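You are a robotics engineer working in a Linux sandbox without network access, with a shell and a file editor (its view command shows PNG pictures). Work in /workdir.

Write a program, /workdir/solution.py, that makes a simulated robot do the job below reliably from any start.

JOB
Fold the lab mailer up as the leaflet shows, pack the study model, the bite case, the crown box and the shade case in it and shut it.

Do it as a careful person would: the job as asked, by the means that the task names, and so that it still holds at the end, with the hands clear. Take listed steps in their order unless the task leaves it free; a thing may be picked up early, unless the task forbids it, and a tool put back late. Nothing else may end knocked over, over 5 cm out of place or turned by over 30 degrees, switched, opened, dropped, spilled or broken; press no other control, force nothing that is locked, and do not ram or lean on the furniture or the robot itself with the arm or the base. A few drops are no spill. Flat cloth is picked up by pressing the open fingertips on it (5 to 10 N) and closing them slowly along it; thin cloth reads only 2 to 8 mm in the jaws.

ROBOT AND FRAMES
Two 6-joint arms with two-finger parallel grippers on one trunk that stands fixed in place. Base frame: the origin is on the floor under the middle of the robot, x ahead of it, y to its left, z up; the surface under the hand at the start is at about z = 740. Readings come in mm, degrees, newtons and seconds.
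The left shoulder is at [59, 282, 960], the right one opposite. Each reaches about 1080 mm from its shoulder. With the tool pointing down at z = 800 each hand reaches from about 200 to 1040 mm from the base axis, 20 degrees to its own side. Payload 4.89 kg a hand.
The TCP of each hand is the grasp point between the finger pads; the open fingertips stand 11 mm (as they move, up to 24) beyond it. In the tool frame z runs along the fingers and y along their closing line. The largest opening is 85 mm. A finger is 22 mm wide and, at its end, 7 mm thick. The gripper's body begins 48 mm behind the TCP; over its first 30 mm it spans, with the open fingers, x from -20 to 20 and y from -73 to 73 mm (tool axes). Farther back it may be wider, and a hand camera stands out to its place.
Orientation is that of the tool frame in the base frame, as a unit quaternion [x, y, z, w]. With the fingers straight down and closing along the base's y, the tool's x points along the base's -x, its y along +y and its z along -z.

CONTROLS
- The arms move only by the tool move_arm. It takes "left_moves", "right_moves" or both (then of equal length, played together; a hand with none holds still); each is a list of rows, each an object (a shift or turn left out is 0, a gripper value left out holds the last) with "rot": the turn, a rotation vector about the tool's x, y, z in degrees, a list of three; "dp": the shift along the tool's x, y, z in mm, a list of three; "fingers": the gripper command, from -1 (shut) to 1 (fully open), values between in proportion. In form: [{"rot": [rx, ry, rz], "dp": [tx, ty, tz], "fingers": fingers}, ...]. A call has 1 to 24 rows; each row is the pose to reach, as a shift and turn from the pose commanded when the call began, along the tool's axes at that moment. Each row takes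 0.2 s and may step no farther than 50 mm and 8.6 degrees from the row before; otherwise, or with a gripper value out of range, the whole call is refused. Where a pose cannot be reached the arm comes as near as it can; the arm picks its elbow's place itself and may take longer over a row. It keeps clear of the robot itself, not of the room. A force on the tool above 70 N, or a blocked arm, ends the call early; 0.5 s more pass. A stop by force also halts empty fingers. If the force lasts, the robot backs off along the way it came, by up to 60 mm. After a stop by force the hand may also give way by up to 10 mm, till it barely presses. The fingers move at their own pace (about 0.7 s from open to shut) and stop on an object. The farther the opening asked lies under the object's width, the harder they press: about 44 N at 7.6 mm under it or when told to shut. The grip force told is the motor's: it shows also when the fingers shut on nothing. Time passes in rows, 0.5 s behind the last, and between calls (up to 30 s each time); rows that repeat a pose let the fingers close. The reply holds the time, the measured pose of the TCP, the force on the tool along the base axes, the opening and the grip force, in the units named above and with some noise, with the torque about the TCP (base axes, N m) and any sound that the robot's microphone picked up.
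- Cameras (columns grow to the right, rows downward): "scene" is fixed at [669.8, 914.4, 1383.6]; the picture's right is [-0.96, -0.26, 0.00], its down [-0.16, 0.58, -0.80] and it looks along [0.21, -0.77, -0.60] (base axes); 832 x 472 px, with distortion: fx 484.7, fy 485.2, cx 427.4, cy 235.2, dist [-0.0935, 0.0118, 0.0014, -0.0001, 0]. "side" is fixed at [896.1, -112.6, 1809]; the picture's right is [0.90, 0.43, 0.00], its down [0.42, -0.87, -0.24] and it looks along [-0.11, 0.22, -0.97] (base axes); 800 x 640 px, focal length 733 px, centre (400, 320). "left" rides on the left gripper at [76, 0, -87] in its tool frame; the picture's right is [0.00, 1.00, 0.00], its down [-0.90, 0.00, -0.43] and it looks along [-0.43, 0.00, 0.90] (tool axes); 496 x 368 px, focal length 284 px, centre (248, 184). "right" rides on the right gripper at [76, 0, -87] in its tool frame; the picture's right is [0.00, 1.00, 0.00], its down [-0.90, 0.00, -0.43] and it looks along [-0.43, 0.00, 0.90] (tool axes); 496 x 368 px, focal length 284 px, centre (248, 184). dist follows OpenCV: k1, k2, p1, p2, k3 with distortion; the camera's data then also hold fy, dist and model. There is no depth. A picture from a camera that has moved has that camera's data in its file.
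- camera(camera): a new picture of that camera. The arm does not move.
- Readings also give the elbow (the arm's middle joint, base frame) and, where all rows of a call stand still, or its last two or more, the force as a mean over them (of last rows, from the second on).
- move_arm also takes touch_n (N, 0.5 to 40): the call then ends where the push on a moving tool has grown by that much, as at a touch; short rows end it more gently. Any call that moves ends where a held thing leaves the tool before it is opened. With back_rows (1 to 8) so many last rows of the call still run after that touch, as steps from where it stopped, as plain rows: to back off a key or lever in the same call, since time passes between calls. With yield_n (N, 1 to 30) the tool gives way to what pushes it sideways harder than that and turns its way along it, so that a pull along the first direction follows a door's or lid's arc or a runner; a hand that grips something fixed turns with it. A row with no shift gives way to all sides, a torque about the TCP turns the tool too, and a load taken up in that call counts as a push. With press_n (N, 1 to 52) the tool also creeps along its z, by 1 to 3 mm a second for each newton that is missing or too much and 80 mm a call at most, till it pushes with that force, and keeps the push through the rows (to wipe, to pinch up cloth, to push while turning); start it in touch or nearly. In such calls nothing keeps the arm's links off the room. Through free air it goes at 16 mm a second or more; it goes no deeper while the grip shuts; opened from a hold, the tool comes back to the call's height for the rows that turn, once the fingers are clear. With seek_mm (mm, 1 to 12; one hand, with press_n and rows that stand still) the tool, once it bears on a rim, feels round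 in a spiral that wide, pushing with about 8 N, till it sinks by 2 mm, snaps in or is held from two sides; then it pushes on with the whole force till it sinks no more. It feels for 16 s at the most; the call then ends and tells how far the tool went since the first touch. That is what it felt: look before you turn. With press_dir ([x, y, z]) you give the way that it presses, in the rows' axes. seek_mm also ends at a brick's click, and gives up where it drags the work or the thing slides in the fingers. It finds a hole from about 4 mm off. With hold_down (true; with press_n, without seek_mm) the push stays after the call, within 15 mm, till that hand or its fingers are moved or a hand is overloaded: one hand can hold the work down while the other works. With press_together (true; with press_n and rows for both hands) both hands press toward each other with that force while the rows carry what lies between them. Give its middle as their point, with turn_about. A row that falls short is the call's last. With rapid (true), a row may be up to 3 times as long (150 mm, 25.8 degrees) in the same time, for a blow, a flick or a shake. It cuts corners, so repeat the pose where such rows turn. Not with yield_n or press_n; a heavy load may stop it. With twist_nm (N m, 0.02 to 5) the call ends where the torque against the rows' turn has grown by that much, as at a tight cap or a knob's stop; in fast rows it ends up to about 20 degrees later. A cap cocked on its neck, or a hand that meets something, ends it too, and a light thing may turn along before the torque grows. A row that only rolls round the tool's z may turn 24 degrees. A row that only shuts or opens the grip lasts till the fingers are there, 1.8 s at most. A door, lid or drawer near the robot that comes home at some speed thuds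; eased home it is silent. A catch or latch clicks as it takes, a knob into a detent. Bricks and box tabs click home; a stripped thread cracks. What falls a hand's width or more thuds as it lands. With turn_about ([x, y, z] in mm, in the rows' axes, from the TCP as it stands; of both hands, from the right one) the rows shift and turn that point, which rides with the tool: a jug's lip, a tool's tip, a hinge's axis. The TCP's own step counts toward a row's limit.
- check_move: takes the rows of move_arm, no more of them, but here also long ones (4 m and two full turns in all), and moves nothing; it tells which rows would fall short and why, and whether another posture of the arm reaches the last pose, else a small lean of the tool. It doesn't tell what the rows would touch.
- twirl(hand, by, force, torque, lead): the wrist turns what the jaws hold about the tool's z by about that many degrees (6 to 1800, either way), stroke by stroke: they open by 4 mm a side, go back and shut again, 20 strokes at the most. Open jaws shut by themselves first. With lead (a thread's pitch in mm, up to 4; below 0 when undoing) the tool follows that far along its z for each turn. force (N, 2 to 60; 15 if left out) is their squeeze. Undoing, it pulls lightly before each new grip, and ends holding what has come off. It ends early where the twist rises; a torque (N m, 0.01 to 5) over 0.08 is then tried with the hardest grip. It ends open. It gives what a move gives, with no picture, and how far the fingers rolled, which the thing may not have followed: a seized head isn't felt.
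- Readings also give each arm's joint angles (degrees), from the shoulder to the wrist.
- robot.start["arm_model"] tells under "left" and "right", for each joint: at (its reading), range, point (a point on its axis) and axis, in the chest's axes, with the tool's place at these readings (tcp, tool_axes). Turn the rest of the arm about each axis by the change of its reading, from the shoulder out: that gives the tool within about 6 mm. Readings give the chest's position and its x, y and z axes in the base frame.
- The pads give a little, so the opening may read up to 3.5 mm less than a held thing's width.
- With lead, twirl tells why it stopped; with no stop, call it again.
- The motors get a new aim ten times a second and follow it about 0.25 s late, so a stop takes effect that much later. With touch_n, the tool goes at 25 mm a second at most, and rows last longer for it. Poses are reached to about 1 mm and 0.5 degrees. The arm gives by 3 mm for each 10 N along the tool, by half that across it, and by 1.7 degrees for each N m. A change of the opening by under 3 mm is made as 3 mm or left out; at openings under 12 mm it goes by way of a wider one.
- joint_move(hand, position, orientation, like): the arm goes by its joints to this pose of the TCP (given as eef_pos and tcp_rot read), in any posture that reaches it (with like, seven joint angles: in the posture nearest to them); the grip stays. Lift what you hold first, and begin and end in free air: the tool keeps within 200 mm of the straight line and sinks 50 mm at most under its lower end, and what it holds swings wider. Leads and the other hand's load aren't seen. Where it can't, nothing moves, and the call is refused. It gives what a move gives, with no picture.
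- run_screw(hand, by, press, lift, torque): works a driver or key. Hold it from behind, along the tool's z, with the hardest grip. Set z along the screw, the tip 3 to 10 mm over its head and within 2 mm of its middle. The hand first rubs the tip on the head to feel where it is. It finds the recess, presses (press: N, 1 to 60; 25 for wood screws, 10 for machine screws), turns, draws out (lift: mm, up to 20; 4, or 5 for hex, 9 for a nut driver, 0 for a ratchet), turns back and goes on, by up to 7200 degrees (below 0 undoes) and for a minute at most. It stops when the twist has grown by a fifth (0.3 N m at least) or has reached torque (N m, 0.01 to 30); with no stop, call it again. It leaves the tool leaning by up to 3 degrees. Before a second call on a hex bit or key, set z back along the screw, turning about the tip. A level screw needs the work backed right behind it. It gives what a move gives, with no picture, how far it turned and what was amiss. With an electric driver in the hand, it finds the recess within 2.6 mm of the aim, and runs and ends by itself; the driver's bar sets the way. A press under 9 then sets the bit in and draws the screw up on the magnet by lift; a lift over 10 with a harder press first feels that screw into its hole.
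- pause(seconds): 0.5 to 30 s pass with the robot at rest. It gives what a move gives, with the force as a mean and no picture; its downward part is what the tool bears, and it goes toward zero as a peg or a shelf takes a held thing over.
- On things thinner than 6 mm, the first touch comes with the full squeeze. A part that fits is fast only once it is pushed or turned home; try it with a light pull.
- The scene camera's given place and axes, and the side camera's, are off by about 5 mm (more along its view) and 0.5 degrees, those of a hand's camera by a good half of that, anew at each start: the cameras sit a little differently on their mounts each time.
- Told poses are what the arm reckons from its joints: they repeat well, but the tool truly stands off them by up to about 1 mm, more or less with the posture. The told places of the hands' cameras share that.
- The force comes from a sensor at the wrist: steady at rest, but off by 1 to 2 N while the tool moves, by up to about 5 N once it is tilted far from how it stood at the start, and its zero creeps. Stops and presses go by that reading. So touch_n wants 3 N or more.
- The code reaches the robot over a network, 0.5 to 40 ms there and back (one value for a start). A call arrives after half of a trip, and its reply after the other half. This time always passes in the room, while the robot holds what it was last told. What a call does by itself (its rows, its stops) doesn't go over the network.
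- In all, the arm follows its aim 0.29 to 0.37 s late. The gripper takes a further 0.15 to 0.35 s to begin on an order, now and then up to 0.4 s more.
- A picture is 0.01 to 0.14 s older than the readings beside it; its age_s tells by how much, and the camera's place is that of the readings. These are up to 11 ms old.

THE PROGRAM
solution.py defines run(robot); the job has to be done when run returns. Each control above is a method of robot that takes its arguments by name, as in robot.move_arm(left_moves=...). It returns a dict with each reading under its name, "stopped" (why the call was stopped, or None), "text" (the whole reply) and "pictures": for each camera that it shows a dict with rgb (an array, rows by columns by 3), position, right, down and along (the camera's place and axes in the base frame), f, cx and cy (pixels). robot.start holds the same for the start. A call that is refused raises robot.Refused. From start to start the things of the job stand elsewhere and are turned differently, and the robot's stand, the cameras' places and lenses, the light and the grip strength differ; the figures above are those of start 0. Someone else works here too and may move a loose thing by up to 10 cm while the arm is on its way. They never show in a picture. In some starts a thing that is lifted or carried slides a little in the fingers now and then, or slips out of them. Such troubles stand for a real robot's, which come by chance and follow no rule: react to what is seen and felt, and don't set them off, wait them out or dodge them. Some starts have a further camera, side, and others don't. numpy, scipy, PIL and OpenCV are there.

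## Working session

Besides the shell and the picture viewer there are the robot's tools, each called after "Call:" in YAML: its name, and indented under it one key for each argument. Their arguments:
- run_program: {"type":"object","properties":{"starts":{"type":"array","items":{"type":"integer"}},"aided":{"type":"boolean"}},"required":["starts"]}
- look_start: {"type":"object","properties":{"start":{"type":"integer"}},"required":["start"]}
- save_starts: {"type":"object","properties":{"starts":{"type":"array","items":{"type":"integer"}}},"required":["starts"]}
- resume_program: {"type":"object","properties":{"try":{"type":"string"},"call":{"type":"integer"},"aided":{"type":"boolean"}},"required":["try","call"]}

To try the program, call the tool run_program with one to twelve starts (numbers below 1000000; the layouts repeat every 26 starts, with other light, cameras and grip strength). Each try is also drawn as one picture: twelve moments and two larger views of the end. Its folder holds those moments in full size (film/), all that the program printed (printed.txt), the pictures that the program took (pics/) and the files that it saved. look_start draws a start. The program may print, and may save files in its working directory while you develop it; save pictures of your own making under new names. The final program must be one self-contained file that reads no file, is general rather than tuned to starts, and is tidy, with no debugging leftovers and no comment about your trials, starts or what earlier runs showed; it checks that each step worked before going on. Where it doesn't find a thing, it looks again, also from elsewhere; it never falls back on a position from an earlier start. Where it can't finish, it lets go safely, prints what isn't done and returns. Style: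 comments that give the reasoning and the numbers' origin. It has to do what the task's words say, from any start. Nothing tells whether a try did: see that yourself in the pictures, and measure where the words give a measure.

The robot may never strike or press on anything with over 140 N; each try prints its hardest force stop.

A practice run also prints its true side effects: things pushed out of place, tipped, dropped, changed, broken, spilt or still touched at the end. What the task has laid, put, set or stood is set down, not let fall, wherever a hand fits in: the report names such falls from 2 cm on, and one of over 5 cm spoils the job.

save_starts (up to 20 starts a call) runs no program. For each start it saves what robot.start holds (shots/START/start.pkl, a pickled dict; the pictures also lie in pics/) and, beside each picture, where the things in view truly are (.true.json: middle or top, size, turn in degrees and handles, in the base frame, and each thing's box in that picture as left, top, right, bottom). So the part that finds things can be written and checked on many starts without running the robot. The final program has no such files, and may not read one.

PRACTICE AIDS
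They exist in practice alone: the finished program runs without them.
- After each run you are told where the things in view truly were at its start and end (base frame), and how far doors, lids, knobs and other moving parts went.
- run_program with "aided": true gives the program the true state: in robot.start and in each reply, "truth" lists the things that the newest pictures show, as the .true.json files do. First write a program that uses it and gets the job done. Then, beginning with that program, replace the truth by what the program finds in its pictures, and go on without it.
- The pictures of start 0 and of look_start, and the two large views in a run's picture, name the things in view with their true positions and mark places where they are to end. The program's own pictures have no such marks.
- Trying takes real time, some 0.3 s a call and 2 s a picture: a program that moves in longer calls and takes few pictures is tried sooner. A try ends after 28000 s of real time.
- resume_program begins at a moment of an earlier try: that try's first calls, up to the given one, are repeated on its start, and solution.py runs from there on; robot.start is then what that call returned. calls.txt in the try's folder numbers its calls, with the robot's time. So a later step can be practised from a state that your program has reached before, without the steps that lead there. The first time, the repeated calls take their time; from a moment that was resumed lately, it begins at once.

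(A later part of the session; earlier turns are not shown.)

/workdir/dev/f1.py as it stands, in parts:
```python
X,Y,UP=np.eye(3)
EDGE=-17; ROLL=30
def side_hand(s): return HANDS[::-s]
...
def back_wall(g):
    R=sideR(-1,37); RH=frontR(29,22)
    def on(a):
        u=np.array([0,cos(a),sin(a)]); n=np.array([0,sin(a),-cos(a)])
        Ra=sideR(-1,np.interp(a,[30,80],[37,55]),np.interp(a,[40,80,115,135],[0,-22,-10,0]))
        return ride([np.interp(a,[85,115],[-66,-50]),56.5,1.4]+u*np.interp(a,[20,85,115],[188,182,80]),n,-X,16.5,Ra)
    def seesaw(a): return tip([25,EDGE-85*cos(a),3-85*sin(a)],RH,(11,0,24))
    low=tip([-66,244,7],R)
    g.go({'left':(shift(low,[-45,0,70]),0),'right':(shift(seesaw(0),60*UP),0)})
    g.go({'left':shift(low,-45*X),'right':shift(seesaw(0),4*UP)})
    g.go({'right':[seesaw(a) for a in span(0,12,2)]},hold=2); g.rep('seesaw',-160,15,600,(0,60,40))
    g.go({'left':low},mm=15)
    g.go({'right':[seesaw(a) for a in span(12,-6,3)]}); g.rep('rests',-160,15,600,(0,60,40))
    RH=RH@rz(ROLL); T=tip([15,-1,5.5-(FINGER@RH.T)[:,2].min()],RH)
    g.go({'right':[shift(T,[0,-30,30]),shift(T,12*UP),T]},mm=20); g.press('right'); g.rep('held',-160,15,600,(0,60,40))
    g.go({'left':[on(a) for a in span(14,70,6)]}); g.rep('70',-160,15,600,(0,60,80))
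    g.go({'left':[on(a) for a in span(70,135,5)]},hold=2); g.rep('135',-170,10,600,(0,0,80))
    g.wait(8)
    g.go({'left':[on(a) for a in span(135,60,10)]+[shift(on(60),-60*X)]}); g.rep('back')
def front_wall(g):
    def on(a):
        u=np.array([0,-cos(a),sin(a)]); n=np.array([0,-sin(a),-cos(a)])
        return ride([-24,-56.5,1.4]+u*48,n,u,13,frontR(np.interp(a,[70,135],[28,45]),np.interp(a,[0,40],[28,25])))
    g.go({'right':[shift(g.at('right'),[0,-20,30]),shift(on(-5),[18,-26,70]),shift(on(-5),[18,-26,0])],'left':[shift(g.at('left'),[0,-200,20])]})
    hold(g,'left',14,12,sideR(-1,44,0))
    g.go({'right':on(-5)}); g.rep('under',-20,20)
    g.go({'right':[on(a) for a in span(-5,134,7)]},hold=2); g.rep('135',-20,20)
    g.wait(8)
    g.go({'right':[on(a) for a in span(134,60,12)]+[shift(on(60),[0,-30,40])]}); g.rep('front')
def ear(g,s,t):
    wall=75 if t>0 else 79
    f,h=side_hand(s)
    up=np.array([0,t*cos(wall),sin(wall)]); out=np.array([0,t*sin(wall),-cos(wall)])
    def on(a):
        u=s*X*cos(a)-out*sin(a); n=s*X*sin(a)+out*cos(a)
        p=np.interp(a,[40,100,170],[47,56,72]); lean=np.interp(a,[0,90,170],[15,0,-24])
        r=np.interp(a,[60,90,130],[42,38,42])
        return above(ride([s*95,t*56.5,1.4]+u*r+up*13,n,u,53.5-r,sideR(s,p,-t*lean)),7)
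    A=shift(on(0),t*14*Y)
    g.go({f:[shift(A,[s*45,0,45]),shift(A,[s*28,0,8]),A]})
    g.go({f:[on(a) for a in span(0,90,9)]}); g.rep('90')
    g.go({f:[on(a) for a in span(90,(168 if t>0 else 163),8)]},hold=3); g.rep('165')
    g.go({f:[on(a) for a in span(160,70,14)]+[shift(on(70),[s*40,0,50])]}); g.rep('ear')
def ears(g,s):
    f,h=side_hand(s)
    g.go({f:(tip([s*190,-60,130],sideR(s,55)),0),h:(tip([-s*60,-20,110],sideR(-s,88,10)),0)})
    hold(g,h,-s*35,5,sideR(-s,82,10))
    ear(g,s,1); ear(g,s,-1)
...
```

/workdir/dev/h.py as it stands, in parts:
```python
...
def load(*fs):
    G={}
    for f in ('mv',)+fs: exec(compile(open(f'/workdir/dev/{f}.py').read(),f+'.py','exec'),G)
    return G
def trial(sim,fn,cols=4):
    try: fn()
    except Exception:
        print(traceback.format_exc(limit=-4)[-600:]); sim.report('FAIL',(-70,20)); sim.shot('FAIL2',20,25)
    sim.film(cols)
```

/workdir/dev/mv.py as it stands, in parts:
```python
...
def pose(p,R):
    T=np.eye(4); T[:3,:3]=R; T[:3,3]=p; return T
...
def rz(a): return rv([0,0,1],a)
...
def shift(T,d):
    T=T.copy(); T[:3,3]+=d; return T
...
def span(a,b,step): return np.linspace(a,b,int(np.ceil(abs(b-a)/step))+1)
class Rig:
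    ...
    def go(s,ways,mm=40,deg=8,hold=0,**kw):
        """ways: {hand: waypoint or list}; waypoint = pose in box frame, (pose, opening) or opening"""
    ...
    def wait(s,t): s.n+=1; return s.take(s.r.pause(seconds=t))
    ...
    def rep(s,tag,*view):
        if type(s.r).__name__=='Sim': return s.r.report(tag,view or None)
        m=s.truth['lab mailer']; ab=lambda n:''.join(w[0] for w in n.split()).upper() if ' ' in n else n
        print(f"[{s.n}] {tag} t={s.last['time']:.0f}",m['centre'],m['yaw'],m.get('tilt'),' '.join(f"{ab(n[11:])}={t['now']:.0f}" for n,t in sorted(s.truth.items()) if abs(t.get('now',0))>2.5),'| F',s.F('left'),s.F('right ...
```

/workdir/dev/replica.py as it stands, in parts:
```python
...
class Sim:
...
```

```bash
cd /workdir && cat dev/replica.py && cat dev/h.py dev/t1.py dev/t2.py dev/kin.py dev/ortho.py mont.py; ls; ls runs | tail -10; nproc; free -g
```

```text
"""Own rough model of the card and the two hands, with the robot's interface."""
import sys; sys.path.insert(0,'/workdir/dev')
from kin import *
import mujoco, json
from collections import defaultdict
TH=1.4
def rect(x0,x1,y0,y1): return [(x0,y0),(x1,y0),(x1,y1),(x0,y1)]
def panels():
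    P={'base':(None,(0,0),None,rect(-98.3,98.3,-56.5,56.5),0),
       'front wall':('base',(0,-56.5),(-1,0),rect(-95,95,-117.4,-56.5),190),
       'back wall':('base',(0,56.5),(1,0),rect(-95,95,56.5,117.4),190),
       'lid':('back wall',(0,117.4),(1,0),rect(-87,87,117.4,227),174),
       'tuck flap':('lid',(0,227),(1,0),[(-82.5,227),(82.5,227),(82.5,262),(79,274),(71,281),(60,283),(-60,283),(-71,281),(-79,274),(-82.5,262)],165)}
    ear=[(95,58.5),(144,58.5),(148.5,62.5),(148.5,99.5),(122.5,114),(95,116)]
    wing=[(87,120),(100,122),(110,128),(120,139),(130,152),(139.5,168),(139.5,204),(87,222)]
    for n,s in(('left',-1),('right',1)):
        m=lambda p,t=1:[(s*x,t*y) for x,y in p]
        P[n+' front ear']=('front wall',(95*s,0),(0,-s),m(ear,-1),57)
        P[n+' back ear']=('back wall',(95*s,0),(0,-s),m(ear),57)
        P[n+' lid wing']=('lid',(87*s,0),(0,-s),m(wing),102)
        P[n+' outer wall']=('base',(98.3*s,0),(0,-s),m(rect(98.3,159.3,-56.5,56.5)),113)
        P[n+' wall top']=(n+' outer wall',(159.3*s,0),(0,-s),m(rect(159.3,166.1,-52.5,52.5)),105)
        P[n+' inner wall']=(n+' wall top',(166.1*s,0),(0,-s),m([(166.1,-52.5),(225.3,-49.5),(225.3,49.5),(166.1,52.5)]),105)
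    return P
PAN=panels()
def prism(yz,xr): return [(x,y,z) for y,z in yz for x in xr]
def bar(a,b,r,xr):
    return prism([(p[0]+r*np.cos(t),p[1]+r*np.sin(t)) for p in(a,b) for t in np.arange(8)*np.pi/4],xr)
def build(B,edge,items):
    meshes=[]
    def geom(name,v,o=(0,0,0),extra=''):
        v=(np.array(v,float)-o)/1000; k=len(meshes)
        meshes.append(f'<mesh name="m{k}" vertex="{" ".join("%.6f"%x for x in v.ravel())}"/>')
        return f'<geom name="{name}" type="mesh" mesh="m{k}" {extra}/>'
    f=lambda v:' '.join('%.6f'%(x/1000) for x in v)
    def body(n):
        par,piv,ax,poly,L=PAN[n]; o=np.array([*piv,0.])
        s=geom(n,[(x,y,z) for x,y in poly for z in(-TH,TH)],o,'density="165" friction="0.45" priority="1"')
        s+=''.join(body(c) for c in PAN if PAN[c][0]==n)
        if par is None:
            q=Rot.from_matrix(B[:3,:3]).as_quat()
            return f'<body name="{n}" pos="{f(B[:3,3]+[0,0,TH])}" quat="{q[3]} {q[0]} {q[1]} {q[2]}"><joint type="free" armature="1e-5"/>{s}</body>'
        return f'<body name="{n}" pos="{f(o-[*PAN[par][1],0])}"><joint name="{n}" axis="{ax[0]} {ax[1]} 0" stiffness="1" damping="{L*3e-5}" armature="3e-5" range="-170 178"/>{s}</body>'
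    hands='';eq='';act=''
    for i,h in enumerate(('left','right')):
        ct=f'contype="{2<<i}" conaffinity="{1+(4>>i)}" mass="0.02"'
        s=geom(h+' palm',prism([(18,-48),(-18,-48),(40,-80),(-40,-80),(38,-92),(-38,-92)],(-20,20)),extra=ct)
        s+=f'<geom name="{h} wrist" type="cylinder" size="0.038 0.09" pos="0 0 -0.18" {ct}/><geom name="{h} housing" type="box" size="0.011 0.019 0.02" pos="-0.045 0 -0.094" {ct}/>'
        s+=f'<geom name="{h} camera" type="box" size="0.014 0.014 0.014" pos="0.081 0 -0.097" euler="0 -25 0" {ct}/><geom name="{h} stalk" type="capsule" size="0.005" fromto="0.035 0 -0.12 0.07 0 -0.103" {ct}/>'
        for sg in(1,-1):
            m=lambda v:[(x,sg*y,z) for x,y,z in v]; n=f'{h} {"+-"[sg<0]}'
            o1=np.array([0,sg*13.2,-77.5]); o2=np.array([0,sg*7.4,-20.3]); o3=np.array([0,sg*30.6,-83.5]); o4=np.array([0,sg*55.5,-63.8])
            J=lambda k:f'<joint name="{n}{k}" axis="{-sg} 0 0" armature="0.002" damping="0.1" {"range=%s0 90%s solreflimit=%s0.003 1%s solimplimit=%s0.99 0.999 0.001%s"%(("\x22",)*6) if k=="a" else ""}/>'
            s+=f'<body pos="{f(o1)}" gravcomp="1">{J("a")}'+geom(n+'link',m(bar((13.2,-77.5),(7.4,-20.3),6,(-17,17))),o1,ct)+f'<body pos="{f(o2-o1)}" gravcomp="1">{J("b")}'
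            s+=geom(n+'pad',m(prism([(0,24),(4.4,24),(5,-13),(0,-13)],(-11,11))),o2,ct)+geom(n+'backing',m(prism([(4,23.5),(10,17.5),(12,15.5),(12.5,-17),(4,-17)],(-7.5,7.5))),o2,ct)
            s+=geom(n+'knuckle',m(bar((7.4,-20.3),(25,-26),6,(-10,10))),o2,ct)+'</body></body>'
            s+=f'<body pos="{f(o3)}" gravcomp="1">{J("c")}'+geom(n+'driver',m(bar((30.6,-83.5),(55.5,-63.8),6,(-8,8))),o3,ct)+f'<body pos="{f(o4-o3)}" gravcomp="1">{J("d")}'+geom(n+'coupler',m(bar((55.5,-63.8),(25,-26),6,(-11,11))),o4,ct)+'</body></body>'
            for k,c in(('a',1),('b',-1),('c',1),('d',0)):
                if n+k!=h+' +a': eq+=f'<joint joint1="{n}{k}" joint2="{h} +a" polycoef="0 {c} 0 0 0" solref="0.003 1" solimp="0.99 0.999 0.001"/>'
        hands+=f'<body name="{h} aim" mocap="true"/><body name="{h}" gravcomp="1"><joint name="{h}" type="free"/><inertial pos="0 0 0" mass="1" diaginertia="0.01 0.01 0.01"/>{s}</body>'
        eq+=f'<weld body1="{h} aim" body2="{h}" solref="-2000 -130" solimp="0.5 0.5 0.001" torquescale="1.5"/>'
        act+=f'<position name="{h}" joint="{h} +a" kp="90" kv="1.5" forcerange="-5 5"/>'
    its=''
    for n,(c,sz,yaw) in items.items():
        its+=f'<body name="{n}" pos="{f(c)}" euler="0 0 {yaw}"><freejoint/><geom name="{n}" type="box" size="{f(np.array(sz)/2)}" mass="0.03"/></body>'
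    b=body('base')
    return f'''<mujoco><option timestep="0.001" integrator="implicitfast" cone="elliptic" impratio="20" noslip_iterations="4"/><default><geom solref="0.003 1" solimp="0.95 0.99 0.001"/></default>
<worldbody><geom name="table" type="box" size="0.4 0.7 0.015" pos="{edge/1000+0.4} 0.25 0.725"/><geom name="TRAY ZONE" type="box" size="0.2 0.15 0.017" pos="{edge/1000+0.23} {-0.14 if not items else -5} 0.757"/>{b}{its}{hands}</worldbody><asset>{"".join(meshes)}</asset><equality>{eq}</equality><actuator>{act}</actuator></mujoco>'''
def wq(w):  # link angle for an opening
    a0=np.arctan2(-5.8,57.2); return np.arcsin((w/2-5.8)/57.5)-a0
def segdist(a,b,c,d):
    t=np.linspace(0,1,9)[:,None]; P=a+(b-a)*t; u=d-c
    s=np.clip((P-c)@u/max(u@u,1e-9),0,1)[:,None]; return np.linalg.norm(P-c-s*u,axis=1).min()
def capsules(h,q):
    T,a,p=ARM[h].fk(q); z=T[:3,2]; o=T[:3,3]
    j6=o-242*z; j5=p[4]; j4=p[3]; el=p[2]; n=unit(j4-j5); e5=unit(j5-j6)
    return {'hand':(o-60*z,o-200*z,45),'cam':(T[:3,:3]@[81,0,-97]+o,T[:3,:3]@[40,0,-118]+o,20),'w3':(o-200*z,j6-20*z,45),'w2':(j6,j5+15*e5,45),'w1':(j5,j4+20*n,45),'fore':(j4,el,48),'upper':(el-130*n,p[1],85)}
class Refused(Exception): pass
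class Sim:
    Refused=Refused
    def __init__(s,B,edge=590,items={},fat=0.96,start=S):
        s.m=m=mujoco.MjModel.from_xml_string(build(B,edge,items)); s.d=d=mujoco.MjData(m); s.items=items; s.edge=edge
        s.H=[n for n in PAN if n!='base']; s.j=np.array([m.joint(n).id for n in s.H]); s.qa=m.jnt_qposadr[s.j]
        s.My=np.array([PAN[n][4]*1.05e-3*(.8 if 'wing' in n else 1) for n in s.H]); s.mx=np.zeros(len(s.H)); s.rho=np.zeros(len(s.H)); s.latched=set()
        s.cmd={};s.w={};s.wc={};s.q={};s.log=defaultdict(float); s.frames=[]; s.warn={}; s.n=0
        s.gh=np.array([{'left':0,'right':1}.get(m.body(m.body_rootid[b]).name,-1) for b in m.geom_bodyid]); s.gn=[m.geom(i).name for i in range(m.ngeom)]
        for h in('left','right'):
            s.q[h]=ARM[h].at.copy(); s.place(h,pose(start[h+'_eef_pos'],Rot.from_quat(start[h+'_tcp_rot']).as_matrix()),85)
        s.crease(); mujoco.mj_forward(m,d); s.start=s.reply(); s.start['arm_model']=S['arm_model']
    def place(s,h,T,w,q=None):
        s.cmd[h]=T; s.w[h]=s.wc[h]=w; s.aim(h,T); a=s.m.joint(h).qposadr[0]; i=int(h=='right')
        s.d.qpos[a:a+3]=s.d.mocap_pos[i]; s.d.qpos[a+3:a+7]=s.d.mocap_quat[i]
        for sg in'+-':
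            for k,c in(('a',1),('b',-1),('c',1)): s.d.joint(f'{h} {sg}{k}').qpos=c*wq(w)
        s.d.ctrl[i]=wq(w); s.q[h]=ARM[h].ik(T,s.q[h] if q is None else q)[0]
    def preset(s,**ang):
        for n,(now,mx) in ang.items():
            for i,k in enumerate(s.H):
                if n.replace('_',' ') in k and (n!='lid' or k=='lid'): s.d.qpos[s.qa[i]]=s.m.qpos_spring[s.qa[i]]=np.radians(now); s.mx[i]=mx
        s.crease(); s.wait(0.5); s.start=dict(s.start,**s.reply())
    def aim(s,h,T):
        i=int(h=='right'); s.d.mocap_pos[i]=T[:3,3]/1000; mujoco.mju_mat2Quat(s.d.mocap_quat[i],T[:3,:3].ravel().copy())
    def crease(s):
        th=s.d.qpos[s.qa]; s.rho*=np.exp(-np.maximum(0,np.degrees(np.abs(th))-s.mx)/4); s.mx=np.maximum(s.mx,np.degrees(np.abs(th)))
        D=np.radians(np.clip(4.7+0.44*s.mx,12,78)*(1-s.rho))
        s.rho+=(0.135-s.rho)*.01/3.5*(np.abs(th-s.m.qpos_spring[s.qa])>.8*D)
        s.m.qpos_spring[s.qa]=np.clip(s.m.qpos_spring[s.qa],th-D,th+D); s.m.jnt_stiffness[s.j]=s.My*np.interp(s.mx,[25,55],[1.5,1])/D
        for n in('left','right'):
            k=[s.H.index(n+x) for x in(' outer wall',' wall top',' inner wall')]
            if n not in s.latched and th[k].sum()>4.4:
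                p=s.local(n+' inner wall',(225.3*(1 if n=='right' else -1),0,0))
                if abs(p[0])>89.5 and p[2]<4.5: s.latched.add(n); print('   (latched',n,p,')')
            if n in s.latched: s.m.qpos_spring[s.qa[k]]=np.pi/2; s.m.jnt_stiffness[s.j[k]]=8
    def frame(s,n): b=s.d.body(n); return pose(b.xpos*1000,b.xmat.reshape(3,3))
    def local(s,n,p): return (np.linalg.inv(s.frame('base'))@s.frame(n)@np.r_[np.array(p)-[*PAN[n][1],0],1])[:3]
    def forces(s):
        F=np.zeros((2,3)); f=np.zeros(6)
        for i in range(s.d.ncon):
            c=s.d.contact[i]; a,b=s.gh[c.geom1],s.gh[c.geom2]
            if a<0 and b<0: continue
            mujoco.mj_contactForce(s.m,s.d,i,f); w=c.frame.reshape(3,3).T@f[:3]
            if a>=0: F[a]-=w
            if b>=0: F[b]+=w
            g=(c.geom1,c.geom2) if a>=0 else (c.geom2,c.geom1); k=s.gn[g[0]]+' > '+s.gn[g[1]]; s.log[k]=max(s.log[k],f[0])
        return {'left':F[0],'right':F[1]}
    def tick(s):
        for i,h in enumerate(s.cmd):
            s.w[h]+=np.clip(s.wc[h]-s.w[h],-1.2,1.2); s.d.ctrl[i]=wq(s.w[h]-(8 if s.w[h]<.1 else 0))
        mujoco.mj_step(s.m,s.d,10); s.crease()
    def wait(s,t):
        for _ in range(int(t*100)): s.tick()
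    def note(s,k,v,lim):
        if v<lim: s.warn[k]=min(s.warn.get(k,1e9),v)
    def reach(s,h,T):
        q,g=ARM[h].ik(T,s.q[h],20); s.q[h]=q
        if g[0]>1 or g[1]>.5: s.note(h+' UNREACHABLE',-max(g),0)
        r=ARM[h].rng
        for i in range(6): s.note(f'{h} joint{i+1} margin',min(q[i]-r[i,0],r[i,1]-q[i]),12 if i==2 else 5)
        s.note(h+' wrist singular',min(abs(q[4]),180-abs(q[4])),12)
    def clear(s):
        C={h:capsules(h,s.q[h]) for h in s.q}
        for k,(a,b,r) in C['left'].items():
            for l,(c,d,t) in C['right'].items(): s.note(f'L {k}/R {l}',segdist(a,b,c,d)-r-t,12)
        for h in C:
            for k,(a,b,r) in C[h].items():
                if k!='hand': s.note(f'{h} {k}/table',min(np.hypot(max(0,p[2]-740),max(0,s.edge-p[0])) for p in(a,b))-r,12)
            for k in('w3','w2','w1'): s.note(f'{h} {k}/pedestal',min(np.hypot(p[0],p[1]) for p in C[h][k][:2])-222,15)
            for k in('hand','cam'): s.note(f'{h} {k}/own forearm',segdist(*C[h][k][:2],*C[h]['fore'][:2])-C[h][k][2]-48,8)
    def move_arm(s,left_moves=None,right_moves=None,touch_n=None,press_n=None,press_dir=None,hold_down=False,**kw):
        mv={h:r for h,r in(('left',left_moves),('right',right_moves)) if r}; s.n+=1
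        c0={h:s.cmd[h].copy() for h in mv}; n=len(next(iter(mv.values()))); assert n<=24; F0=s.forces(); stop=None
        off={h:np.zeros(3) for h in mv}; prev=dict(c0)
        for i in range(n+(30 if press_n else 0)):
            tg={}
            for h,rows in mv.items():
                r=rows[min(i,n-1)]; tg[h]=c0[h]@pose(r.get('dp',[0,0,0]),Rot.from_rotvec(r.get('rot',[0,0,0]),degrees=True).as_matrix())
                g=gap(tg[h],prev[h])
                if g[0]>50 or g[1]>8.6: raise Refused(str(g))
                if 'fingers' in r: s.wc[h]=(r['fingers']+1)*42.5
                s.reach(h,tg[h])
            s.clear()
            k=20 if not touch_n else max(20,int(max(gap(tg[h],prev[h])[0] for h in mv)*4))
            dr={h:Rot.from_matrix(prev[h][:3,:3].T@tg[h][:3,:3]).as_rotvec() for h in mv}
            for j in range(k):
                t=(j+1)/k
                for h in mv:
                    s.cmd[h]=pose(prev[h][:3,3]*(1-t)+tg[h][:3,3]*t+off[h],prev[h][:3,:3]@cv2.Rodrigues(dr[h]*t)[0]); s.aim(h,s.cmd[h])
                s.tick()
                if j%4==3 or touch_n or press_n:
                    F=s.forces()
                    if press_n:
                        for h in mv:
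                            u=c0[h][:3,:3]@unit(press_dir or [0,0,1]); off[h]+=u*np.clip(2*(press_n+F[h]@u),-16,16)*.01
                    if touch_n and any(np.linalg.norm(F[h]-F0[h])>touch_n for h in mv): stop='the force on the tool changed by as much as was asked'; break
                    if any(np.linalg.norm(F[h])>70 for h in F): stop='the force on the tool passed its limit'; break
            prev=tg
            if stop or (press_n and i>=n-1 and all(abs(press_n+F[h]@(c0[h][:3,:3]@unit(press_dir or [0,0,1])))<1 for h in mv)): break
        while any(abs(s.w[h]-s.wc[h])>.1 for h in s.w): s.tick()
        s.wait(0.3); return s.reply(stop)
    def pause(s,seconds): s.wait(seconds); return s.reply()
    def camera(s,camera): s.n+=1; r=s.reply(); r['pictures']={camera:None}; return r
    def reply(s,stop=None):
        r={'stopped':stop,'text':'','time':s.d.time,'pictures':{},'chest position':S['chest position'],'chest axes':S['chest axes']}; F=s.forces()
        for h in s.cmd:
            T=s.frame(h); r[h+'_eef_pos']=T[:3,3].tolist(); r[h+'_tcp_rot']=Rot.from_matrix(T[:3,:3]).as_quat().tolist(); r[h+'_force']=F[h].tolist(); r[h+'_moment']=[0,0,0]
            r[h+'_grip_width']=round(2*(57.5*np.sin(s.d.joint(h+' +a').qpos[0]+np.arctan2(-5.8,57.2))+5.8),1); r[h+'_grasp_force']=round(abs(s.d.actuator_force[int(h=='right')])/.114,1)
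            r[h+'_joint angles']=np.insert(s.q[h],2,0).tolist()
        T=s.frame('base')
        r['truth']=[{'name':'lab mailer','centre':T[:3,3].round(1).tolist(),'yaw':round(np.degrees(np.arctan2(T[1,0],T[0,0])),1),'tilt':round(np.degrees(np.arccos(min(1,T[2,2]))),1)}]+[{'name':'lab mailer '+n,'now':round(float(np.degrees(s.d.qpos[a])),1)} for n,a in zip(s.H,s.qa)]
        for n,(c,sz,y) in s.items.items():
            T=s.frame(n); r['truth'].append({'name':n,'centre':T[:3,3].tolist(),'size':sz,'yaw':np.degrees(np.arctan2(T[1,0],T[0,0]))})
        return r
    def report(s,tag,view=None):
        T=s.frame('base'); ab=lambda n:''.join(w[0] for w in n.split()).upper() if ' ' in n else n
        print(f'== {tag} t={s.d.time:.0f}',T[:3,3],'yaw %.1f'%np.degrees(np.arctan2(T[1,0],T[0,0])),' '.join(f'{ab(n)}={np.degrees(s.d.qpos[a]):.0f}/{x:.0f}' for n,a,x in zip(s.H,s.qa,s.mx) if x>3))
        L=defaultdict(float)
        for k,v in s.log.items(): k=k.replace('+','').replace('-','').replace('left','L').replace('right','R'); L[k]=max(L[k],v)
        if L: print('     touch:',', '.join(f'{k} {v:.0f}' for k,v in L.items() if v>.15))
        if s.warn: print('     WARN:',', '.join(f'{k} {v:.0f}' for k,v in s.warn.items()))
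        s.log.clear(); s.warn={}
        if view is not None: s.shot(tag,*view)
    def shot(s,tag,az=-60,el=25,dist=520,at=(0,20,60),W=400,H=320):
        Bx=s.frame('base'); yaw=np.degrees(np.arctan2(Bx[1,0],Bx[0,0])); c=Bx[:3,3]+rz(yaw)@at
        u=rz(yaw+az)@[np.cos(np.radians(el)),0,np.sin(np.radians(el))]; eye=c+dist*u
        R=axes(-u,y=[0,0,-1]); X,Y=np.meshgrid(np.arange(W)-W/2,np.arange(H)-H/2)
        V=np.stack([X,Y,0*X+1.25*W],-1).reshape(-1,3); V=(V/np.linalg.norm(V,axis=1)[:,None])@R.T
        gid=np.zeros(W*H,np.int32); D=np.zeros(W*H); N=np.zeros(W*H*3)
        N=N.reshape(-1,3); e=eye/1000
        for i in range(W*H): mujoco.mj_ray(s.m,s.d,e,V[i],None,1,-1,gid[i:i+1],N[i])
        col=np.array([(230,150,90) if g==0 else (90,120,240) if g==1 else (150,140,120) if n=='table' else (130,230,130) if 'ear' in n else (120,230,250) if 'wing' in n or 'tuck' in n else (240,170,240) if 'inner' in n or n in s.items else (245,245,245) for g,n in zip(s.gh,s.gn)]+[(60,60,60)])
        im=(col[gid]*(0.55+0.45*np.abs(N.reshape(-1,3)@unit([-.5,.3,.8])))[:,None]).reshape(H,W,3).astype('u1'); G=gid.reshape(H,W)
        im[(G!=np.roll(G,1,0))|(G!=np.roll(G,1,1))]//=2
        cv2.putText(im,tag,(4,14),0,.5,(255,255,255),1); s.frames.append(im)
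    def film(s,cols=4,out='/workdir/v/sim.png'):
        f=list(s.frames)
        while len(f)%cols: f.append(f[0]*0)
        if f: cv2.imwrite(out,np.vstack([np.hstack(f[i:i+cols]) for i in range(0,len(f),cols)]))
if __name__=='__main__':
    import time
    s=Sim(pose([664,16,740],rz(-90)),575); g=Rig(s); t=time.time()
    R=axes([0,0,-1],x=[-1,0,0])
    g.go(left=tip([664,100,760],R),right=tip([664,-50,760],R),fing={'left':-1}); g.play({'left':[g.cmd['left']]*3},press_n=20); g.say('','left','right')
    print(s.d.time,time.time()-t); s.report('t',(-60,25)); s.shot('b',0,10); s.film(2); print(time.time()-t)
import sys,traceback; sys.path.insert(0,'/workdir/dev')
import replica
def load(*fs):
    G={}
    for f in ('mv',)+fs: exec(compile(open(f'/workdir/dev/{f}.py').read(),f+'.py','exec'),G)
    return G
def trial(sim,fn,cols=4):
    try: fn()
    except Exception:
        print(traceback.format_exc(limit=-4)[-600:]); sim.report('FAIL',(-70,20)); sim.shot('FAIL2',20,25)
    sim.film(cols)
from h import *
G=load('f1'); globals().update(G)
B=pose([587,260,740],rz(-90))
sim=replica.Sim(B,570)
g=Rig(sim); g.B=B
def f():
    back_wall(g); front_wall(g)
trial(sim,f)
from h import *
G=load('f1'); globals().update(G)
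B=pose([587,260,740],rz(-90))
sim=replica.Sim(B,570)
sim.preset(back_wall=(67,133),front_wall=(71,130),ear=(86,162))
g=Rig(sim); g.B=B
def f():
    g.go({'left':(tip([-190,-60,130],sideR(-1,55)),0),'right':(tip([60,-20,150],sideR(1,88,10)),0)})
    hold(g,'right',35,5,sideR(1,82,10)); rolls(g)
trial(sim,f)
import sys; sys.path.insert(0,'/workdir/dev')
from lib import *
S=pickle.load(open('/workdir/shots/0/start.pkl','rb'))
class Arm:
    def __init__(s,h,st=S):
        m=st['arm_model'][h]; k=[0,1,3,4,5,6]
        s.at=np.array(m['at'])[k]; s.ax=np.array([unit(m['axis'][i]) for i in k]); s.pt=np.array(m['point'])[k]+np.array(st['chest position'])
        s.rng=np.array(m['range'])[k]; s.T0=pose(np.array(m['tcp'])+st['chest position'],Rot.from_matrix(np.array(m['tool_axes']).T).as_matrix())
    def fk(s,q):
        R=np.eye(3); t=np.zeros(3); axs=[];pts=[]
        Rs=Rot.from_rotvec(s.ax*np.radians(q-s.at)[:,None]).as_matrix()
        for i in range(6):
            axs.append(R@s.ax[i]); pts.append(R@s.pt[i]+t)
            t=t+R@(s.pt[i]-Rs[i]@s.pt[i]); R=R@Rs[i]
        return pose(t,R)@s.T0,np.array(axs),np.array(pts)
    def ik(s,T,q=None,it=60):
        q=np.array(s.at if q is None else q,float)
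        for i in range(it):
            C,a,p=s.fk(q)
            e=np.r_[(T[:3,3]-C[:3,3])/300,Rot.from_matrix(T[:3,:3]@C[:3,:3].T).as_rotvec()]
            if np.abs(e).max()<3e-4: break
            J=np.vstack([np.cross(a,C[:3,3]-p).T/300,a.T])
            d=np.linalg.solve(J.T@J+1e-3*np.eye(6),J.T@e); d*=min(1,0.3/np.abs(d).max())
            q=np.clip(q+np.degrees(d),s.rng[:,0],s.rng[:,1])
        return q,gap(s.fk(q)[0],T)
ARM={h:Arm(h) for h in('left','right')}
if __name__=='__main__':
    print(ARM['left'].fk(np.array([3.8, 38.5, 72.6, 152.4, 88.8, 1.2]))[0], Rot.from_quat([0.026, 0.935, -0.026, 0.352]).as_matrix())
    for y in (0,100,200,300,400):
        for x in (600,700,800,900):
            o=[]
            for tilt in(0,20,40,60):
                z=rv([1,0,0],tilt)@[0,0,-1]
                q,g=ARM['right'].ik(pose([x,y,760],axes(z,x=[-1,0,0])))
                o.append('%3.0f'%q[2] if g[0]<1 else '  -')
            print(x,y,o)
import sys; sys.path.insert(0,'/workdir/dev')
from lib import *
import json
def project(c,P):
    d=np.asarray(P,float)-c['position']; z=d@c['along']; x=d@c['right']/z; y=d@c['down']/z
    if 'dist' in c:
        k1,k2,p1,p2,k3=c['dist']; r=np.minimum(x*x+y*y,3); k=1+k1*r+k2*r*r+k3*r**3
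        x,y=x*k+2*p1*x*y+p2*(r+2*x*x),y*k+p1*(r+2*y*y)+2*p2*x*y
    return np.stack([c['f']*x+c['cx'],c.get('fy',c['f'])*y+c['cy']],-1)
def load(png):
    c={k:(np.array(v) if isinstance(v,list) else v) for k,v in json.load(open(png[:-4]+'.json')).items()}
    c['rgb']=cv2.imread(png)[:,:,::-1].copy(); return c
def ortho(c,B,xr,yr,z,res):
    X,Y=np.meshgrid(np.arange(xr[0],xr[1],res),np.arange(yr[1],yr[0],-res))
    P=np.stack([X,Y,0*X+z],-1)@B[:3,:3].T+B[:3,3]
    uv=project(c,P).astype('f4')-0.5
    return cv2.remap(c['rgb'],uv[...,0],uv[...,1],cv2.INTER_CUBIC)
if __name__=='__main__':
    ims=[]
    for i in range(26):
        s=pickle.load(open(f'shots/{i}/start.pkl','rb'))
        B=pose([0,0,740],rz(-90))
        im=ortho(s['pictures']['side'],B,(-700,500),(450,1350),0,3).copy()
        for x in range(500,1400,100): cv2.line(im,(0,int((1350-x)/3)),(8,int((1350-x)/3)),(255,0,0),1)
        cv2.line(im,(0,250),(400,250),(255,0,0),1);cv2.line(im,(233,0),(233,300),(255,0,0),1)
        cv2.putText(im,str(i),(10,20),0,0.7,(255,0,0),2)
        ims.append(im[:,:,::-1])
    ims+=[ims[0]*0]*4
    cv2.imwrite('v/a.png',np.vstack([np.hstack(ims[k:k+5]) for k in range(0,30,5)]))
import sys,cv2,numpy as np
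# mont.py out cols scale files...
out,cols,sc=sys.argv[1],int(sys.argv[2]),float(sys.argv[3])
ims=[]
for f in sys.argv[4:]:
    im=cv2.imread(f); im=cv2.resize(im,None,fx=sc,fy=sc,interpolation=cv2.INTER_CUBIC if sc>1 else cv2.INTER_AREA)
    cv2.putText(im,f.split('/')[-1][:-4] if 'pics' in f or 'film' in f else f[-24:],(4,16),0,0.5,(0,0,255),1); ims.append(im)
H=max(i.shape[0] for i in ims);W=max(i.shape[1] for i in ims)
ims=[np.pad(i,((0,H-i.shape[0]),(0,W-i.shape[1]),(0,0))) for i in ims]
while len(ims)%cols: ims.append(np.zeros_like(ims[0]))
cv2.imwrite(out,np.vstack([np.hstack(ims[k:k+cols]) for k in range(0,len(ims),cols)]))
dev
geo0.py
mk.sh
mont.py
pics
runs
shots
solution.py
start0
v
021_start23
022_start23
023_start23
024_start23
025_start23
026_start23
027_start23
028_start23
029_start23
030_start23
2
               total        used        free      shared  buff/cache   available
Mem:               3           0           3           0           0           3
Swap:              0           0           0
```

View /workdir/start0/pics/000_scene.png

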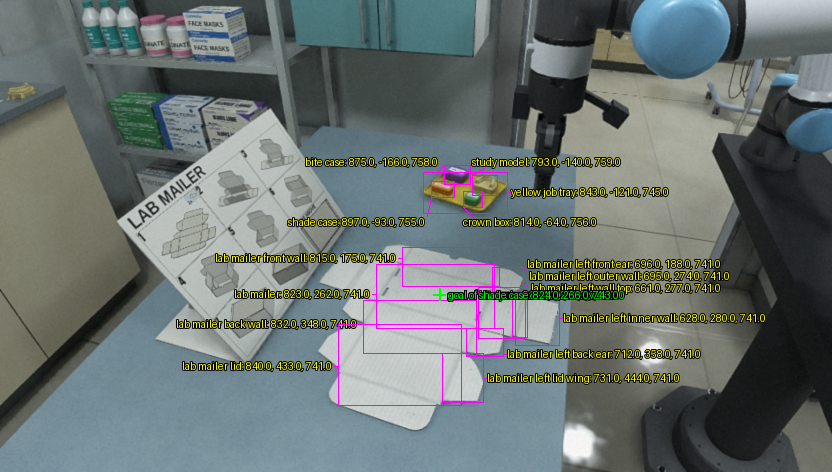

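View /workdir/start0/pics/000_side.png

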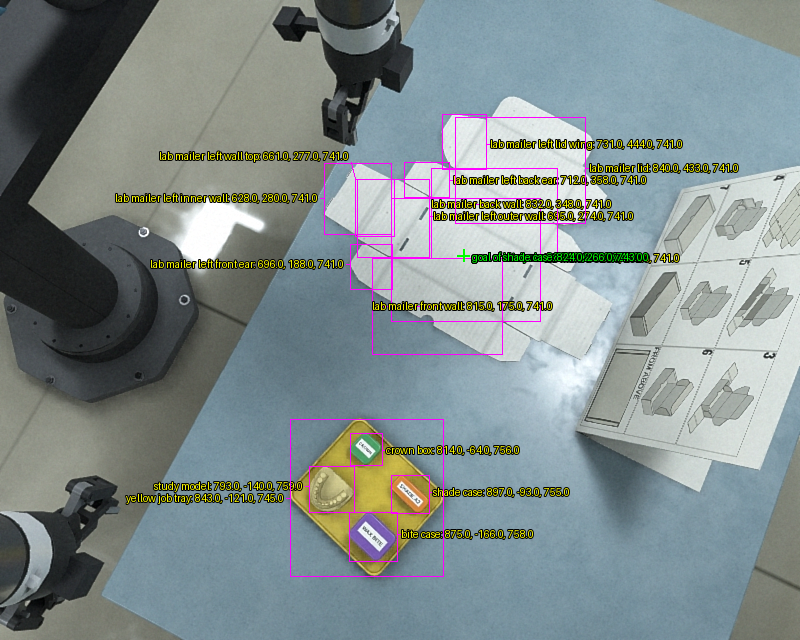

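```bash
cd /workdir && python - <<'E'
import re
s=open('dev/f1.py').read()
s=s.replace("np.interp(a,[20,85,115],[188,182,80])","np.interp(a,[20,85,115,132],[188,182,80,56])")
s=s.replace("g.go({'left':[on(a) for a in span(70,135,5)]},hold=2); g.rep('135',-170,10,600,(0,0,80))\n    g.wait(8)\n    g.go({'left':[on(a) for a in span(135,60,10)]+[shift(on(60),-60*X)]}); g.rep('back')",
 "g.go({'left':[on(a) for a in span(70,BMAX,5)]},hold=2); g.rep('135',-170,10,600,(0,0,80))\n    g.wait(DWELL)\n    g.go({'left':[on(a) for a in span(BMAX,70,10)]+[shift(on(70),-60*X)]}); g.rep('back')")
s=s.replace("span(-5,134,7)]},hold=2); g.rep('135',-20,20)\n    g.wait(8)\n    g.go({'right':[on(a) for a in span(134,60,12)]+[shift(on(60),[0,-30,40])]})","span(-5,FMAX,7)]},hold=2); g.rep('135',-20,20)\n    g.wait(DWELL)\n    g.go({'right':[on(a) for a in span(FMAX,70,12)]+[shift(on(70),[0,-30,40])]})")
s=s.replace("EDGE=-17; ROLL=30","EDGE=-17; ROLL=30; BMAX=150; FMAX=153; DWELL=15")
s=s.replace("wall=75 if t>0 else 79","wall=85").replace("A=shift(on(0),t*14*Y)","A=shift(on(0),t*26*Y)")
open('dev/f1.py','w').write(s)
E
cat > dev/t1.py <<'E'
from h import *
G=load('f1'); globals().update(G)
B=pose([587,260,740],rz(-90))
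sim=replica.Sim(B,570)
g=Rig(sim); g.B=B
def f():
    back_wall(g); front_wall(g); ears(g,1); ears(g,-1)
trial(sim,f)
E
cd dev && time python t1.py
```

```text
== seesaw t=6 [586.4 260.  744.8] yaw -90.0 
     touch: R pad > front wall 1
== rests t=9 [586.7 260.  743.6] yaw -90.0 
     touch: R pad > front wall 0, L backing > tuck flap 0
== held t=12 [587.  260.  741.4] yaw -90.0 BW=7/7 lid=5/5
     touch: L backing > tuck flap 1, R pad > base 36
== 70 t=14 [586.9 260.1 741.3] yaw -90.1 BW=63/63 lid=6/9
     touch: R pad > base 42, L backing > tuck flap 2, L pad > tuck flap 2
== 135 t=18 [583.9 260.2 741.3] yaw -88.0 BW=142/142 lid=-11/11 LBE=-12/12 RBE=-12/12
     touch: R pad > base 37, L pad > tuck flap 2, L pad > lid 28, R housing > lid 5, L pad > back wall 16
== back t=36 [586.8 259.3 741.3] yaw -83.7 BW=82/142 lid=-0/11 LBE=-1/12 RBE=-1/12
     touch: R pad > base 37, L pad > back wall 28, L pad > lid 17, R housing > lid 2
== under t=44 [587.2 259.4 741.4] yaw -84.0 BW=71/142 lid=-0/11 LBE=-1/12 RBE=-1/12
     touch: R pad > base 36, L housing > lid 1, L pad > base 17, L housing > back wall 1
== 135 t=50 [588.2 259.  741.3] yaw -84.1 FW=144/144 BW=71/142 lid=-0/11 LFE=-13/13 LBE=-1/12 RFE=-12/12 RBE=-1/12
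     touch: L pad > base 28, L housing > back wall 1, R pad > front wall 32, L backing > base 6
     WARN: L cam/R hand 9, L hand/R hand 7
== front t=67 [588.7 258.8 741.4] yaw -84.8 FW=84/144 BW=72/142 lid=-0/11 LFE=-4/15 LBE=-1/12 RFE=-2/12 RBE=-1/12
     touch: L pad > base 27, L backing > base 7, R pad > front wall 30, L housing > back wall 1
     WARN: L hand/R hand 7, L cam/R hand 9
== 90 t=77 [592.2 260.8 741.4] yaw -86.5 FW=84/144 BW=84/142 lid=-0/11 LFE=-4/15 LBE=-1/12 RFE=-2/12 RBE=88/88
     touch: L pad > base 39, L housing > back wall 1, L housing > lid 0, R pad > R back ear 3, R backing > R back ear 3
== 165 t=80 [592.3 260.9 741.4] yaw -86.4 FW=84/144 BW=78/142 lid=-0/11 LFE=-4/15 LBE=-1/12 RFE=-2/12 RBE=153/153
     touch: L pad > base 38, R backing > R back ear 2, R pad > R back ear 2
== ear t=83 [592.4 261.  741.4] yaw -86.3 FW=84/144 BW=82/142 lid=-0/11 LFE=-4/15 LBE=-1/12 RFE=-2/12 RBE=83/153
     touch: L pad > base 38, R pad > R back ear 2, R backing > R back ear 1
== 90 t=87 [605.6 265.  742.4] yaw -78.0 FW=109/144 BW=82/142 lid=-0/11 LFE=-4/15 LBE=-1/12 RFE=10/12 RBE=83/153
     touch: L pad > base 45, R pad > R front ear 18
== 165 t=90 [607.7 266.9 741.4] yaw -74.5 FW=109/144 BW=82/142 lid=-0/11 LFE=-4/15 LBE=-1/12 RFE=0/12 RBE=83/153
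     touch: L pad > base 42, R pad > R front ear 18, R pad > front wall 20, L link > front wall 7, R link > front wall 6
== ear t=92 [608.4 267.2 741.4] yaw -73.5 FW=84/144 BW=82/142 lid=-0/11 LFE=-4/15 LBE=-1/12 RFE=0/12 RBE=83/153
     touch: L pad > base 40, R link > front wall 6, L link > front wall 4, R pad > front wall 11, R link > R front ear 1
== 90 t=102 [608.6 266.3 741.6] yaw -73.9 FW=83/144 BW=91/142 lid=6/11 LFE=-4/15 LBE=115/116 LLW=75/75 RFE=0/12 RBE=83/153
     touch: L pad > base 37, R coupler > front wall 0, R pad > base 36, L pad > L back ear 12, L coupler > L lid wing 6, L backing > L back ear 12, L driver > L lid wing 2
== 165 t=105 [610.8 265.1 741.4] yaw -76.1 FW=84/144 BW=80/142 lid=-0/11 LFE=-4/15 LBE=157/157 LLW=63/120 RFE=0/12 RBE=83/153
     touch: R pad > base 36, L driver > L lid wing 2, L coupler > L lid wing 7, L pad > L back ear 4, R coupler > front wall 0, L palm > L lid wing 2, L housing > L lid wing 10
== ear t=107 [610.6 265.3 741.4] yaw -76.2 FW=84/144 BW=82/142 lid=-0/11 LFE=-4/15 LBE=85/157 LLW=63/120 RFE=0/12 RBE=83/153
     touch: R pad > base 35, L pad > L back ear 2, L housing > L lid wing 2, L coupler > L lid wing 1, L backing > L back ear 0
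== 90 t=111 [610.4 265.4 741.4] yaw -76.2 FW=84/144 BW=82/142 lid=-0/11 LFE=89/89 LBE=85/157 LLW=63/120 RFE=0/12 RBE=83/153
     touch: R pad > base 35, R coupler > front wall 1, L pad > L front ear 3, L backing > L front ear 1
== 165 t=115 [610.4 265.5 741.4] yaw -76.2 FW=73/144 BW=71/142 lid=-1/11 LFE=167/167 LBE=85/157 LLW=54/121 RFE=0/12 RBE=83/153
     touch: R pad > base 35, L backing > L front ear 2, R coupler > front wall 1, L wrist > L lid wing 1, L housing > L lid wing 5, L pad > L front ear 2
== ear t=117 [610.4 265.5 741.4] yaw -76.2 FW=84/144 BW=82/142 lid=-0/11 LFE=92/167 LBE=85/157 LLW=64/121 RFE=0/12 RBE=83/153
     touch: R pad > base 35, L pad > L front ear 2, L wrist > L lid wing 0, L housing > L lid wing 2, L backing > L front ear 1
real	0m36.358s
user	0m37.067s
sys	0m0.086s
```

```bash
cd /workdir && cat runs/030_start23/printed.txt | cut -c1-260; ls runs/030_start23 runs/030_start23/*/; tail -30 runs/026_start23/printed.txt | cut -c1-260
```

```text
[4] released t=167 [590.0, 259.0, 741.0] -91.0 0 BW=76 FW=77 RBE=87 RFE=85 | F [-1.5  1.5  0.7] [ 0.1 -0.1 -0.2] 0.0 28.4
[7] held t=173 [590.0, 259.0, 741.0] -91.0 0 BW=76 FW=77 LBE=87 RBE=87 RFE=85 | F [-1.3  1.5  0.7] [ 7.  -7.2 33.6] 0.0 0.0
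[8] under t=174 [590.0, 259.0, 741.0] -91.0 0 BW=76 FW=77 LBE=87 RBE=87 RFE=85 | F [-2.1  1.9 -0.3] [ 7.1 -8.  35.3] 0.0 0.0
[9] up t=179 [590.0, 259.0, 741.0] -91.0 0 BW=76 FW=77 LBE=89 LFE=89 LIW=6 LOW=88 LWT=7 RBE=87 RFE=85 | F [-4.4  2.5  0.6] [ 6.9 -7.9 35.4] 0.0 0.0
[10] opened t=181 [590.0, 259.0, 741.0] -91.0 0 BW=76 FW=77 LBE=89 LFE=89 LIW=4 LOW=87 LWT=5 RBE=87 RFE=85 | F [-4.   2.6  1. ] [ 6.8 -7.6 35.3] 52.0 0.0
[11] 60 t=184 [590.0, 259.0, 741.0] -91.0 0 BW=76 FW=77 LBE=105 LFE=107 LIW=13 LOW=94 LWT=39 RBE=87 RFE=85 | F [-2.7  2.3  2.3] [ 6.7 -7.3 35.1] 52.4 0.0
[12] vertical t=186 [590.0, 259.0, 741.0] -91.0 0 BW=76 FW=77 LBE=105 LFE=105 LIW=57 LOW=94 LWT=56 RBE=87 RFE=85 | F [-0.3 -0.   2.5] [ 6.  -7.1 35.2] 52.4 0.0
  STOP 13 stopped in row 10 (left hand): the held thing left the tool; the commanded pose is now the measured one
[14] down t=190 [590.0, 259.0, 741.0] -91.0 0 BW=76 FW=76 LBE=91 LFE=91 LIW=98 LOW=90 LWT=46 RBE=87 RFE=85 | F [2.  1.1 3.4] [ 5.8 -6.9 35. ] 34.8 0.0
[15] leaned t=194 [596.0, 264.0, 741.0] -94.0 0 BW=77 FW=77 LBE=89 LFE=89 LIW=111 LOW=89 LWT=43 RBE=86 RFE=85 | F [  8.9 -14.8  11.2] [-4.8  2.4 33.4] 26.8 0.0
[16] pinch t=195 [596.0, 264.0, 741.0] -94.0 0 BW=77 FW=77 LBE=89 LFE=89 LIW=112 LOW=89 LWT=44 RBE=86 RFE=85 | F [  6.1 -12.5  14.3] [-4.8  2.6 33.5] 25.2 0.0
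[17] press 8 t=198 [596.0, 264.0, 741.0] -94.0 0 BW=78 FW=79 LBE=90 LFE=90 LIW=116 LOW=90 LWT=51 RBE=86 RFE=85 | F [-0.4 -2.4 37.4] [-5.2  3.  32.9] 20.4 0.0
[18] press 3 t=200 [596.0, 264.0, 741.0] -94.0 0 BW=80 FW=80 LBE=90 LFE=90 LIW=121 LOW=90 LWT=49 RBE=86 RFE=85 | F [-1.9  0.8 33.7] [-2.9  0.7 35.2] 17.2 0.0
[19] press -1 t=202 [596.0, 264.0, 741.0] -94.0 0 BW=80 FW=80 LBE=90 LFE=90 LIW=123 LOW=90 LWT=51 RBE=86 RFE=85 | F [-6.5 -7.2 55.2] [-5.6  4.3 31.9] 15.6 0.0
[22] off t=208 [596.0, 264.0, 741.0] -94.0 0 BW=76 FW=77 LBE=86 LFE=89 LIW=72 LOW=52 LWT=30 RBE=86 RFE=85 | F [-0.7  1.2 -2.9] [-1.3  1.2 34.5] 60.0 0.0
[24] end t=208 [596.0, 264.0, 741.0] -94.0 0 BW=76 FW=77 LBE=86 LFE=89 LIW=72 LOW=52 LWT=30 RBE=86 RFE=85 | F [-0.7  1.2 -2.9] [-1.3  1.2 34.5] 60.0 0.0
runs/030_start23:
calls.txt
film
film.png
pics
printed.txt
solution.py

runs/030_start23/film/:
00_151s.png
01_151s.png
02_166s.png
03_166s.png
04_179s.png
05_179s.png
06_189s.png
07_189s.png
08_200s.png
09_200s.png
10_208s.png
11_208s.png

runs/030_start23/pics/:
090_right.json
090_right.png
094_side.json
094_side.png
097_side.json
097_side.png
116_left.json
116_left.png
117_side.json
117_side.png
   TEXT 1 taken
[2] holder on t=195 [613.0, 259.0, 742.0] -91.0 0 BW=81 LFE=90 LIW=120 LOW=90 LWT=60 RBE=87 RFE=85 | F [-0.8  0.3 -1.7] [ 1.  -1.1  8.5] 9.2 49.2
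[4] leaned t=198 [615.0, 259.0, 741.0] -92.0 0 BW=81 LFE=90 LIW=114 LOW=90 LWT=56 RBE=86 RFE=84 | F [-0.   0.1 -1.8] [-0.   0.1  7.4] 20.0 49.2
[5] pinch t=200 [615.0, 259.0, 742.0] -92.0 0 BW=81 LFE=90 LIW=120 LOW=90 LWT=60 RBE=86 RFE=84 | F [-1.4  1.  -2.2] [ 0.  -0.1  7. ] 9.2 49.2
[6] down 18 t=202 [615.0, 259.0, 741.0] -92.0 0 BW=82 LFE=90 LIW=118 LOW=90 LWT=61 RBE=86 RFE=84 | F [-1.2  0.7  6. ] [-0.2 -0.   6.8] 9.2 48.8
[6]  left p [-94.9  26.5  40.2] err [0.1 0.3 4.1] 0.8 F [-1.2  0.7  6. ] w 9.2 6.8
[7] down 12 t=203 [615.0, 259.0, 741.0] -92.0 0 BW=82 LFE=90 LIW=117 LOW=90 LWT=63 RBE=86 RFE=84 | F [-1.6  0.5 14.9] [-0.3  0.1  6.6] 9.2 48.8
[7]  left p [-95.1  26.2  37.7] err [-0.1 -0.1  7.6] 0.8 F [-1.6  0.5 14.9] w 9.2 6.8
[8] down 6 t=204 [615.0, 259.0, 741.0] -92.0 0 BW=82 LFE=90 LIW=111 LOW=90 LWT=69 RBE=86 RFE=84 | F [-1.   1.3 27.7] [-0.5 -0.2  5.8] 9.6 48.8
[8]  left p [-95.   25.9  36.2] err [ 0.  -0.4 12.1] 0.4 F [-1.   1.3 27.7] w 9.6 7.6
   TEXT 9 taken
   TEXT 10 heard: click, click
   TEXT 11 taken
[11] raised t=208 [615.0, 259.0, 741.0] -92.0 0 BW=82 LFE=90 LIW=95 LOW=90 LWT=85 RBE=88 RFE=86 | F [-1.   1.4 23.3] [-0.1 -0.7 14.5] 9.6 20.0
[12] down 2 t=209 [615.0, 259.0, 741.0] -92.0 0 BW=82 LFE=90 LIW=94 LOW=90 LWT=86 RBE=88 RFE=86 | F [ 1.1  0.7 32. ] [-0.4 -0.5 14. ] 9.6 20.0
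[12]  left p [-95.   25.8  34.4] err [ 0.  -0.5 14.3] 0.6 F [ 1.1  0.7 32. ] w 9.6 7.9
[13] down -2 t=211 [615.0, 259.0, 741.0] -92.0 0 BW=82 LFE=90 LIW=89 LOW=90 LWT=92 RBE=88 RFE=86 | F [ 1.3  1.4 40.6] [-0.5 -0.2 13.6] 9.6 20.0
[13]  left p [-95.1  26.   33.6] err [-0.1 -0.3 17.5] 0.8 F [ 1.3  1.4 40.6] w 9.6 8.0
[14] down -6 t=212 [615.0, 259.0, 741.0] -92.0 0 BW=82 LFE=90 LIW=86 LOW=90 LWT=95 RBE=88 RFE=86 | F [-0.8  0.3 48.9] [-0.3 -0.1 13.3] 9.6 20.0
[14]  left p [-95.1  25.9  33.2] err [-0.1 -0.4 21.1] 1.0 F [-0.8  0.3 48.9] w 9.6 8.0
   TEXT 15 taken
[17] open t=216 [618.0, 256.0, 742.0] -91.0 1 BW=90 LFE=90 LIW=86 LOW=90 LWT=94 RBE=87 RFE=85 | F [-1.   1.  -2.5] [-0.1 -0.2 -0.4] 30.4 48.0
   TEXT 19 taken
[19] end t=217 [618.0, 256.0, 742.0] -91.0 1 BW=90 LFE=90 LIW=86 LOW=90 LWT=94 RBE=87 RFE=85 | F [-1.2  1.3 -2.9] [ 0.2  0.1 -0.1] 30.4 47.6
```

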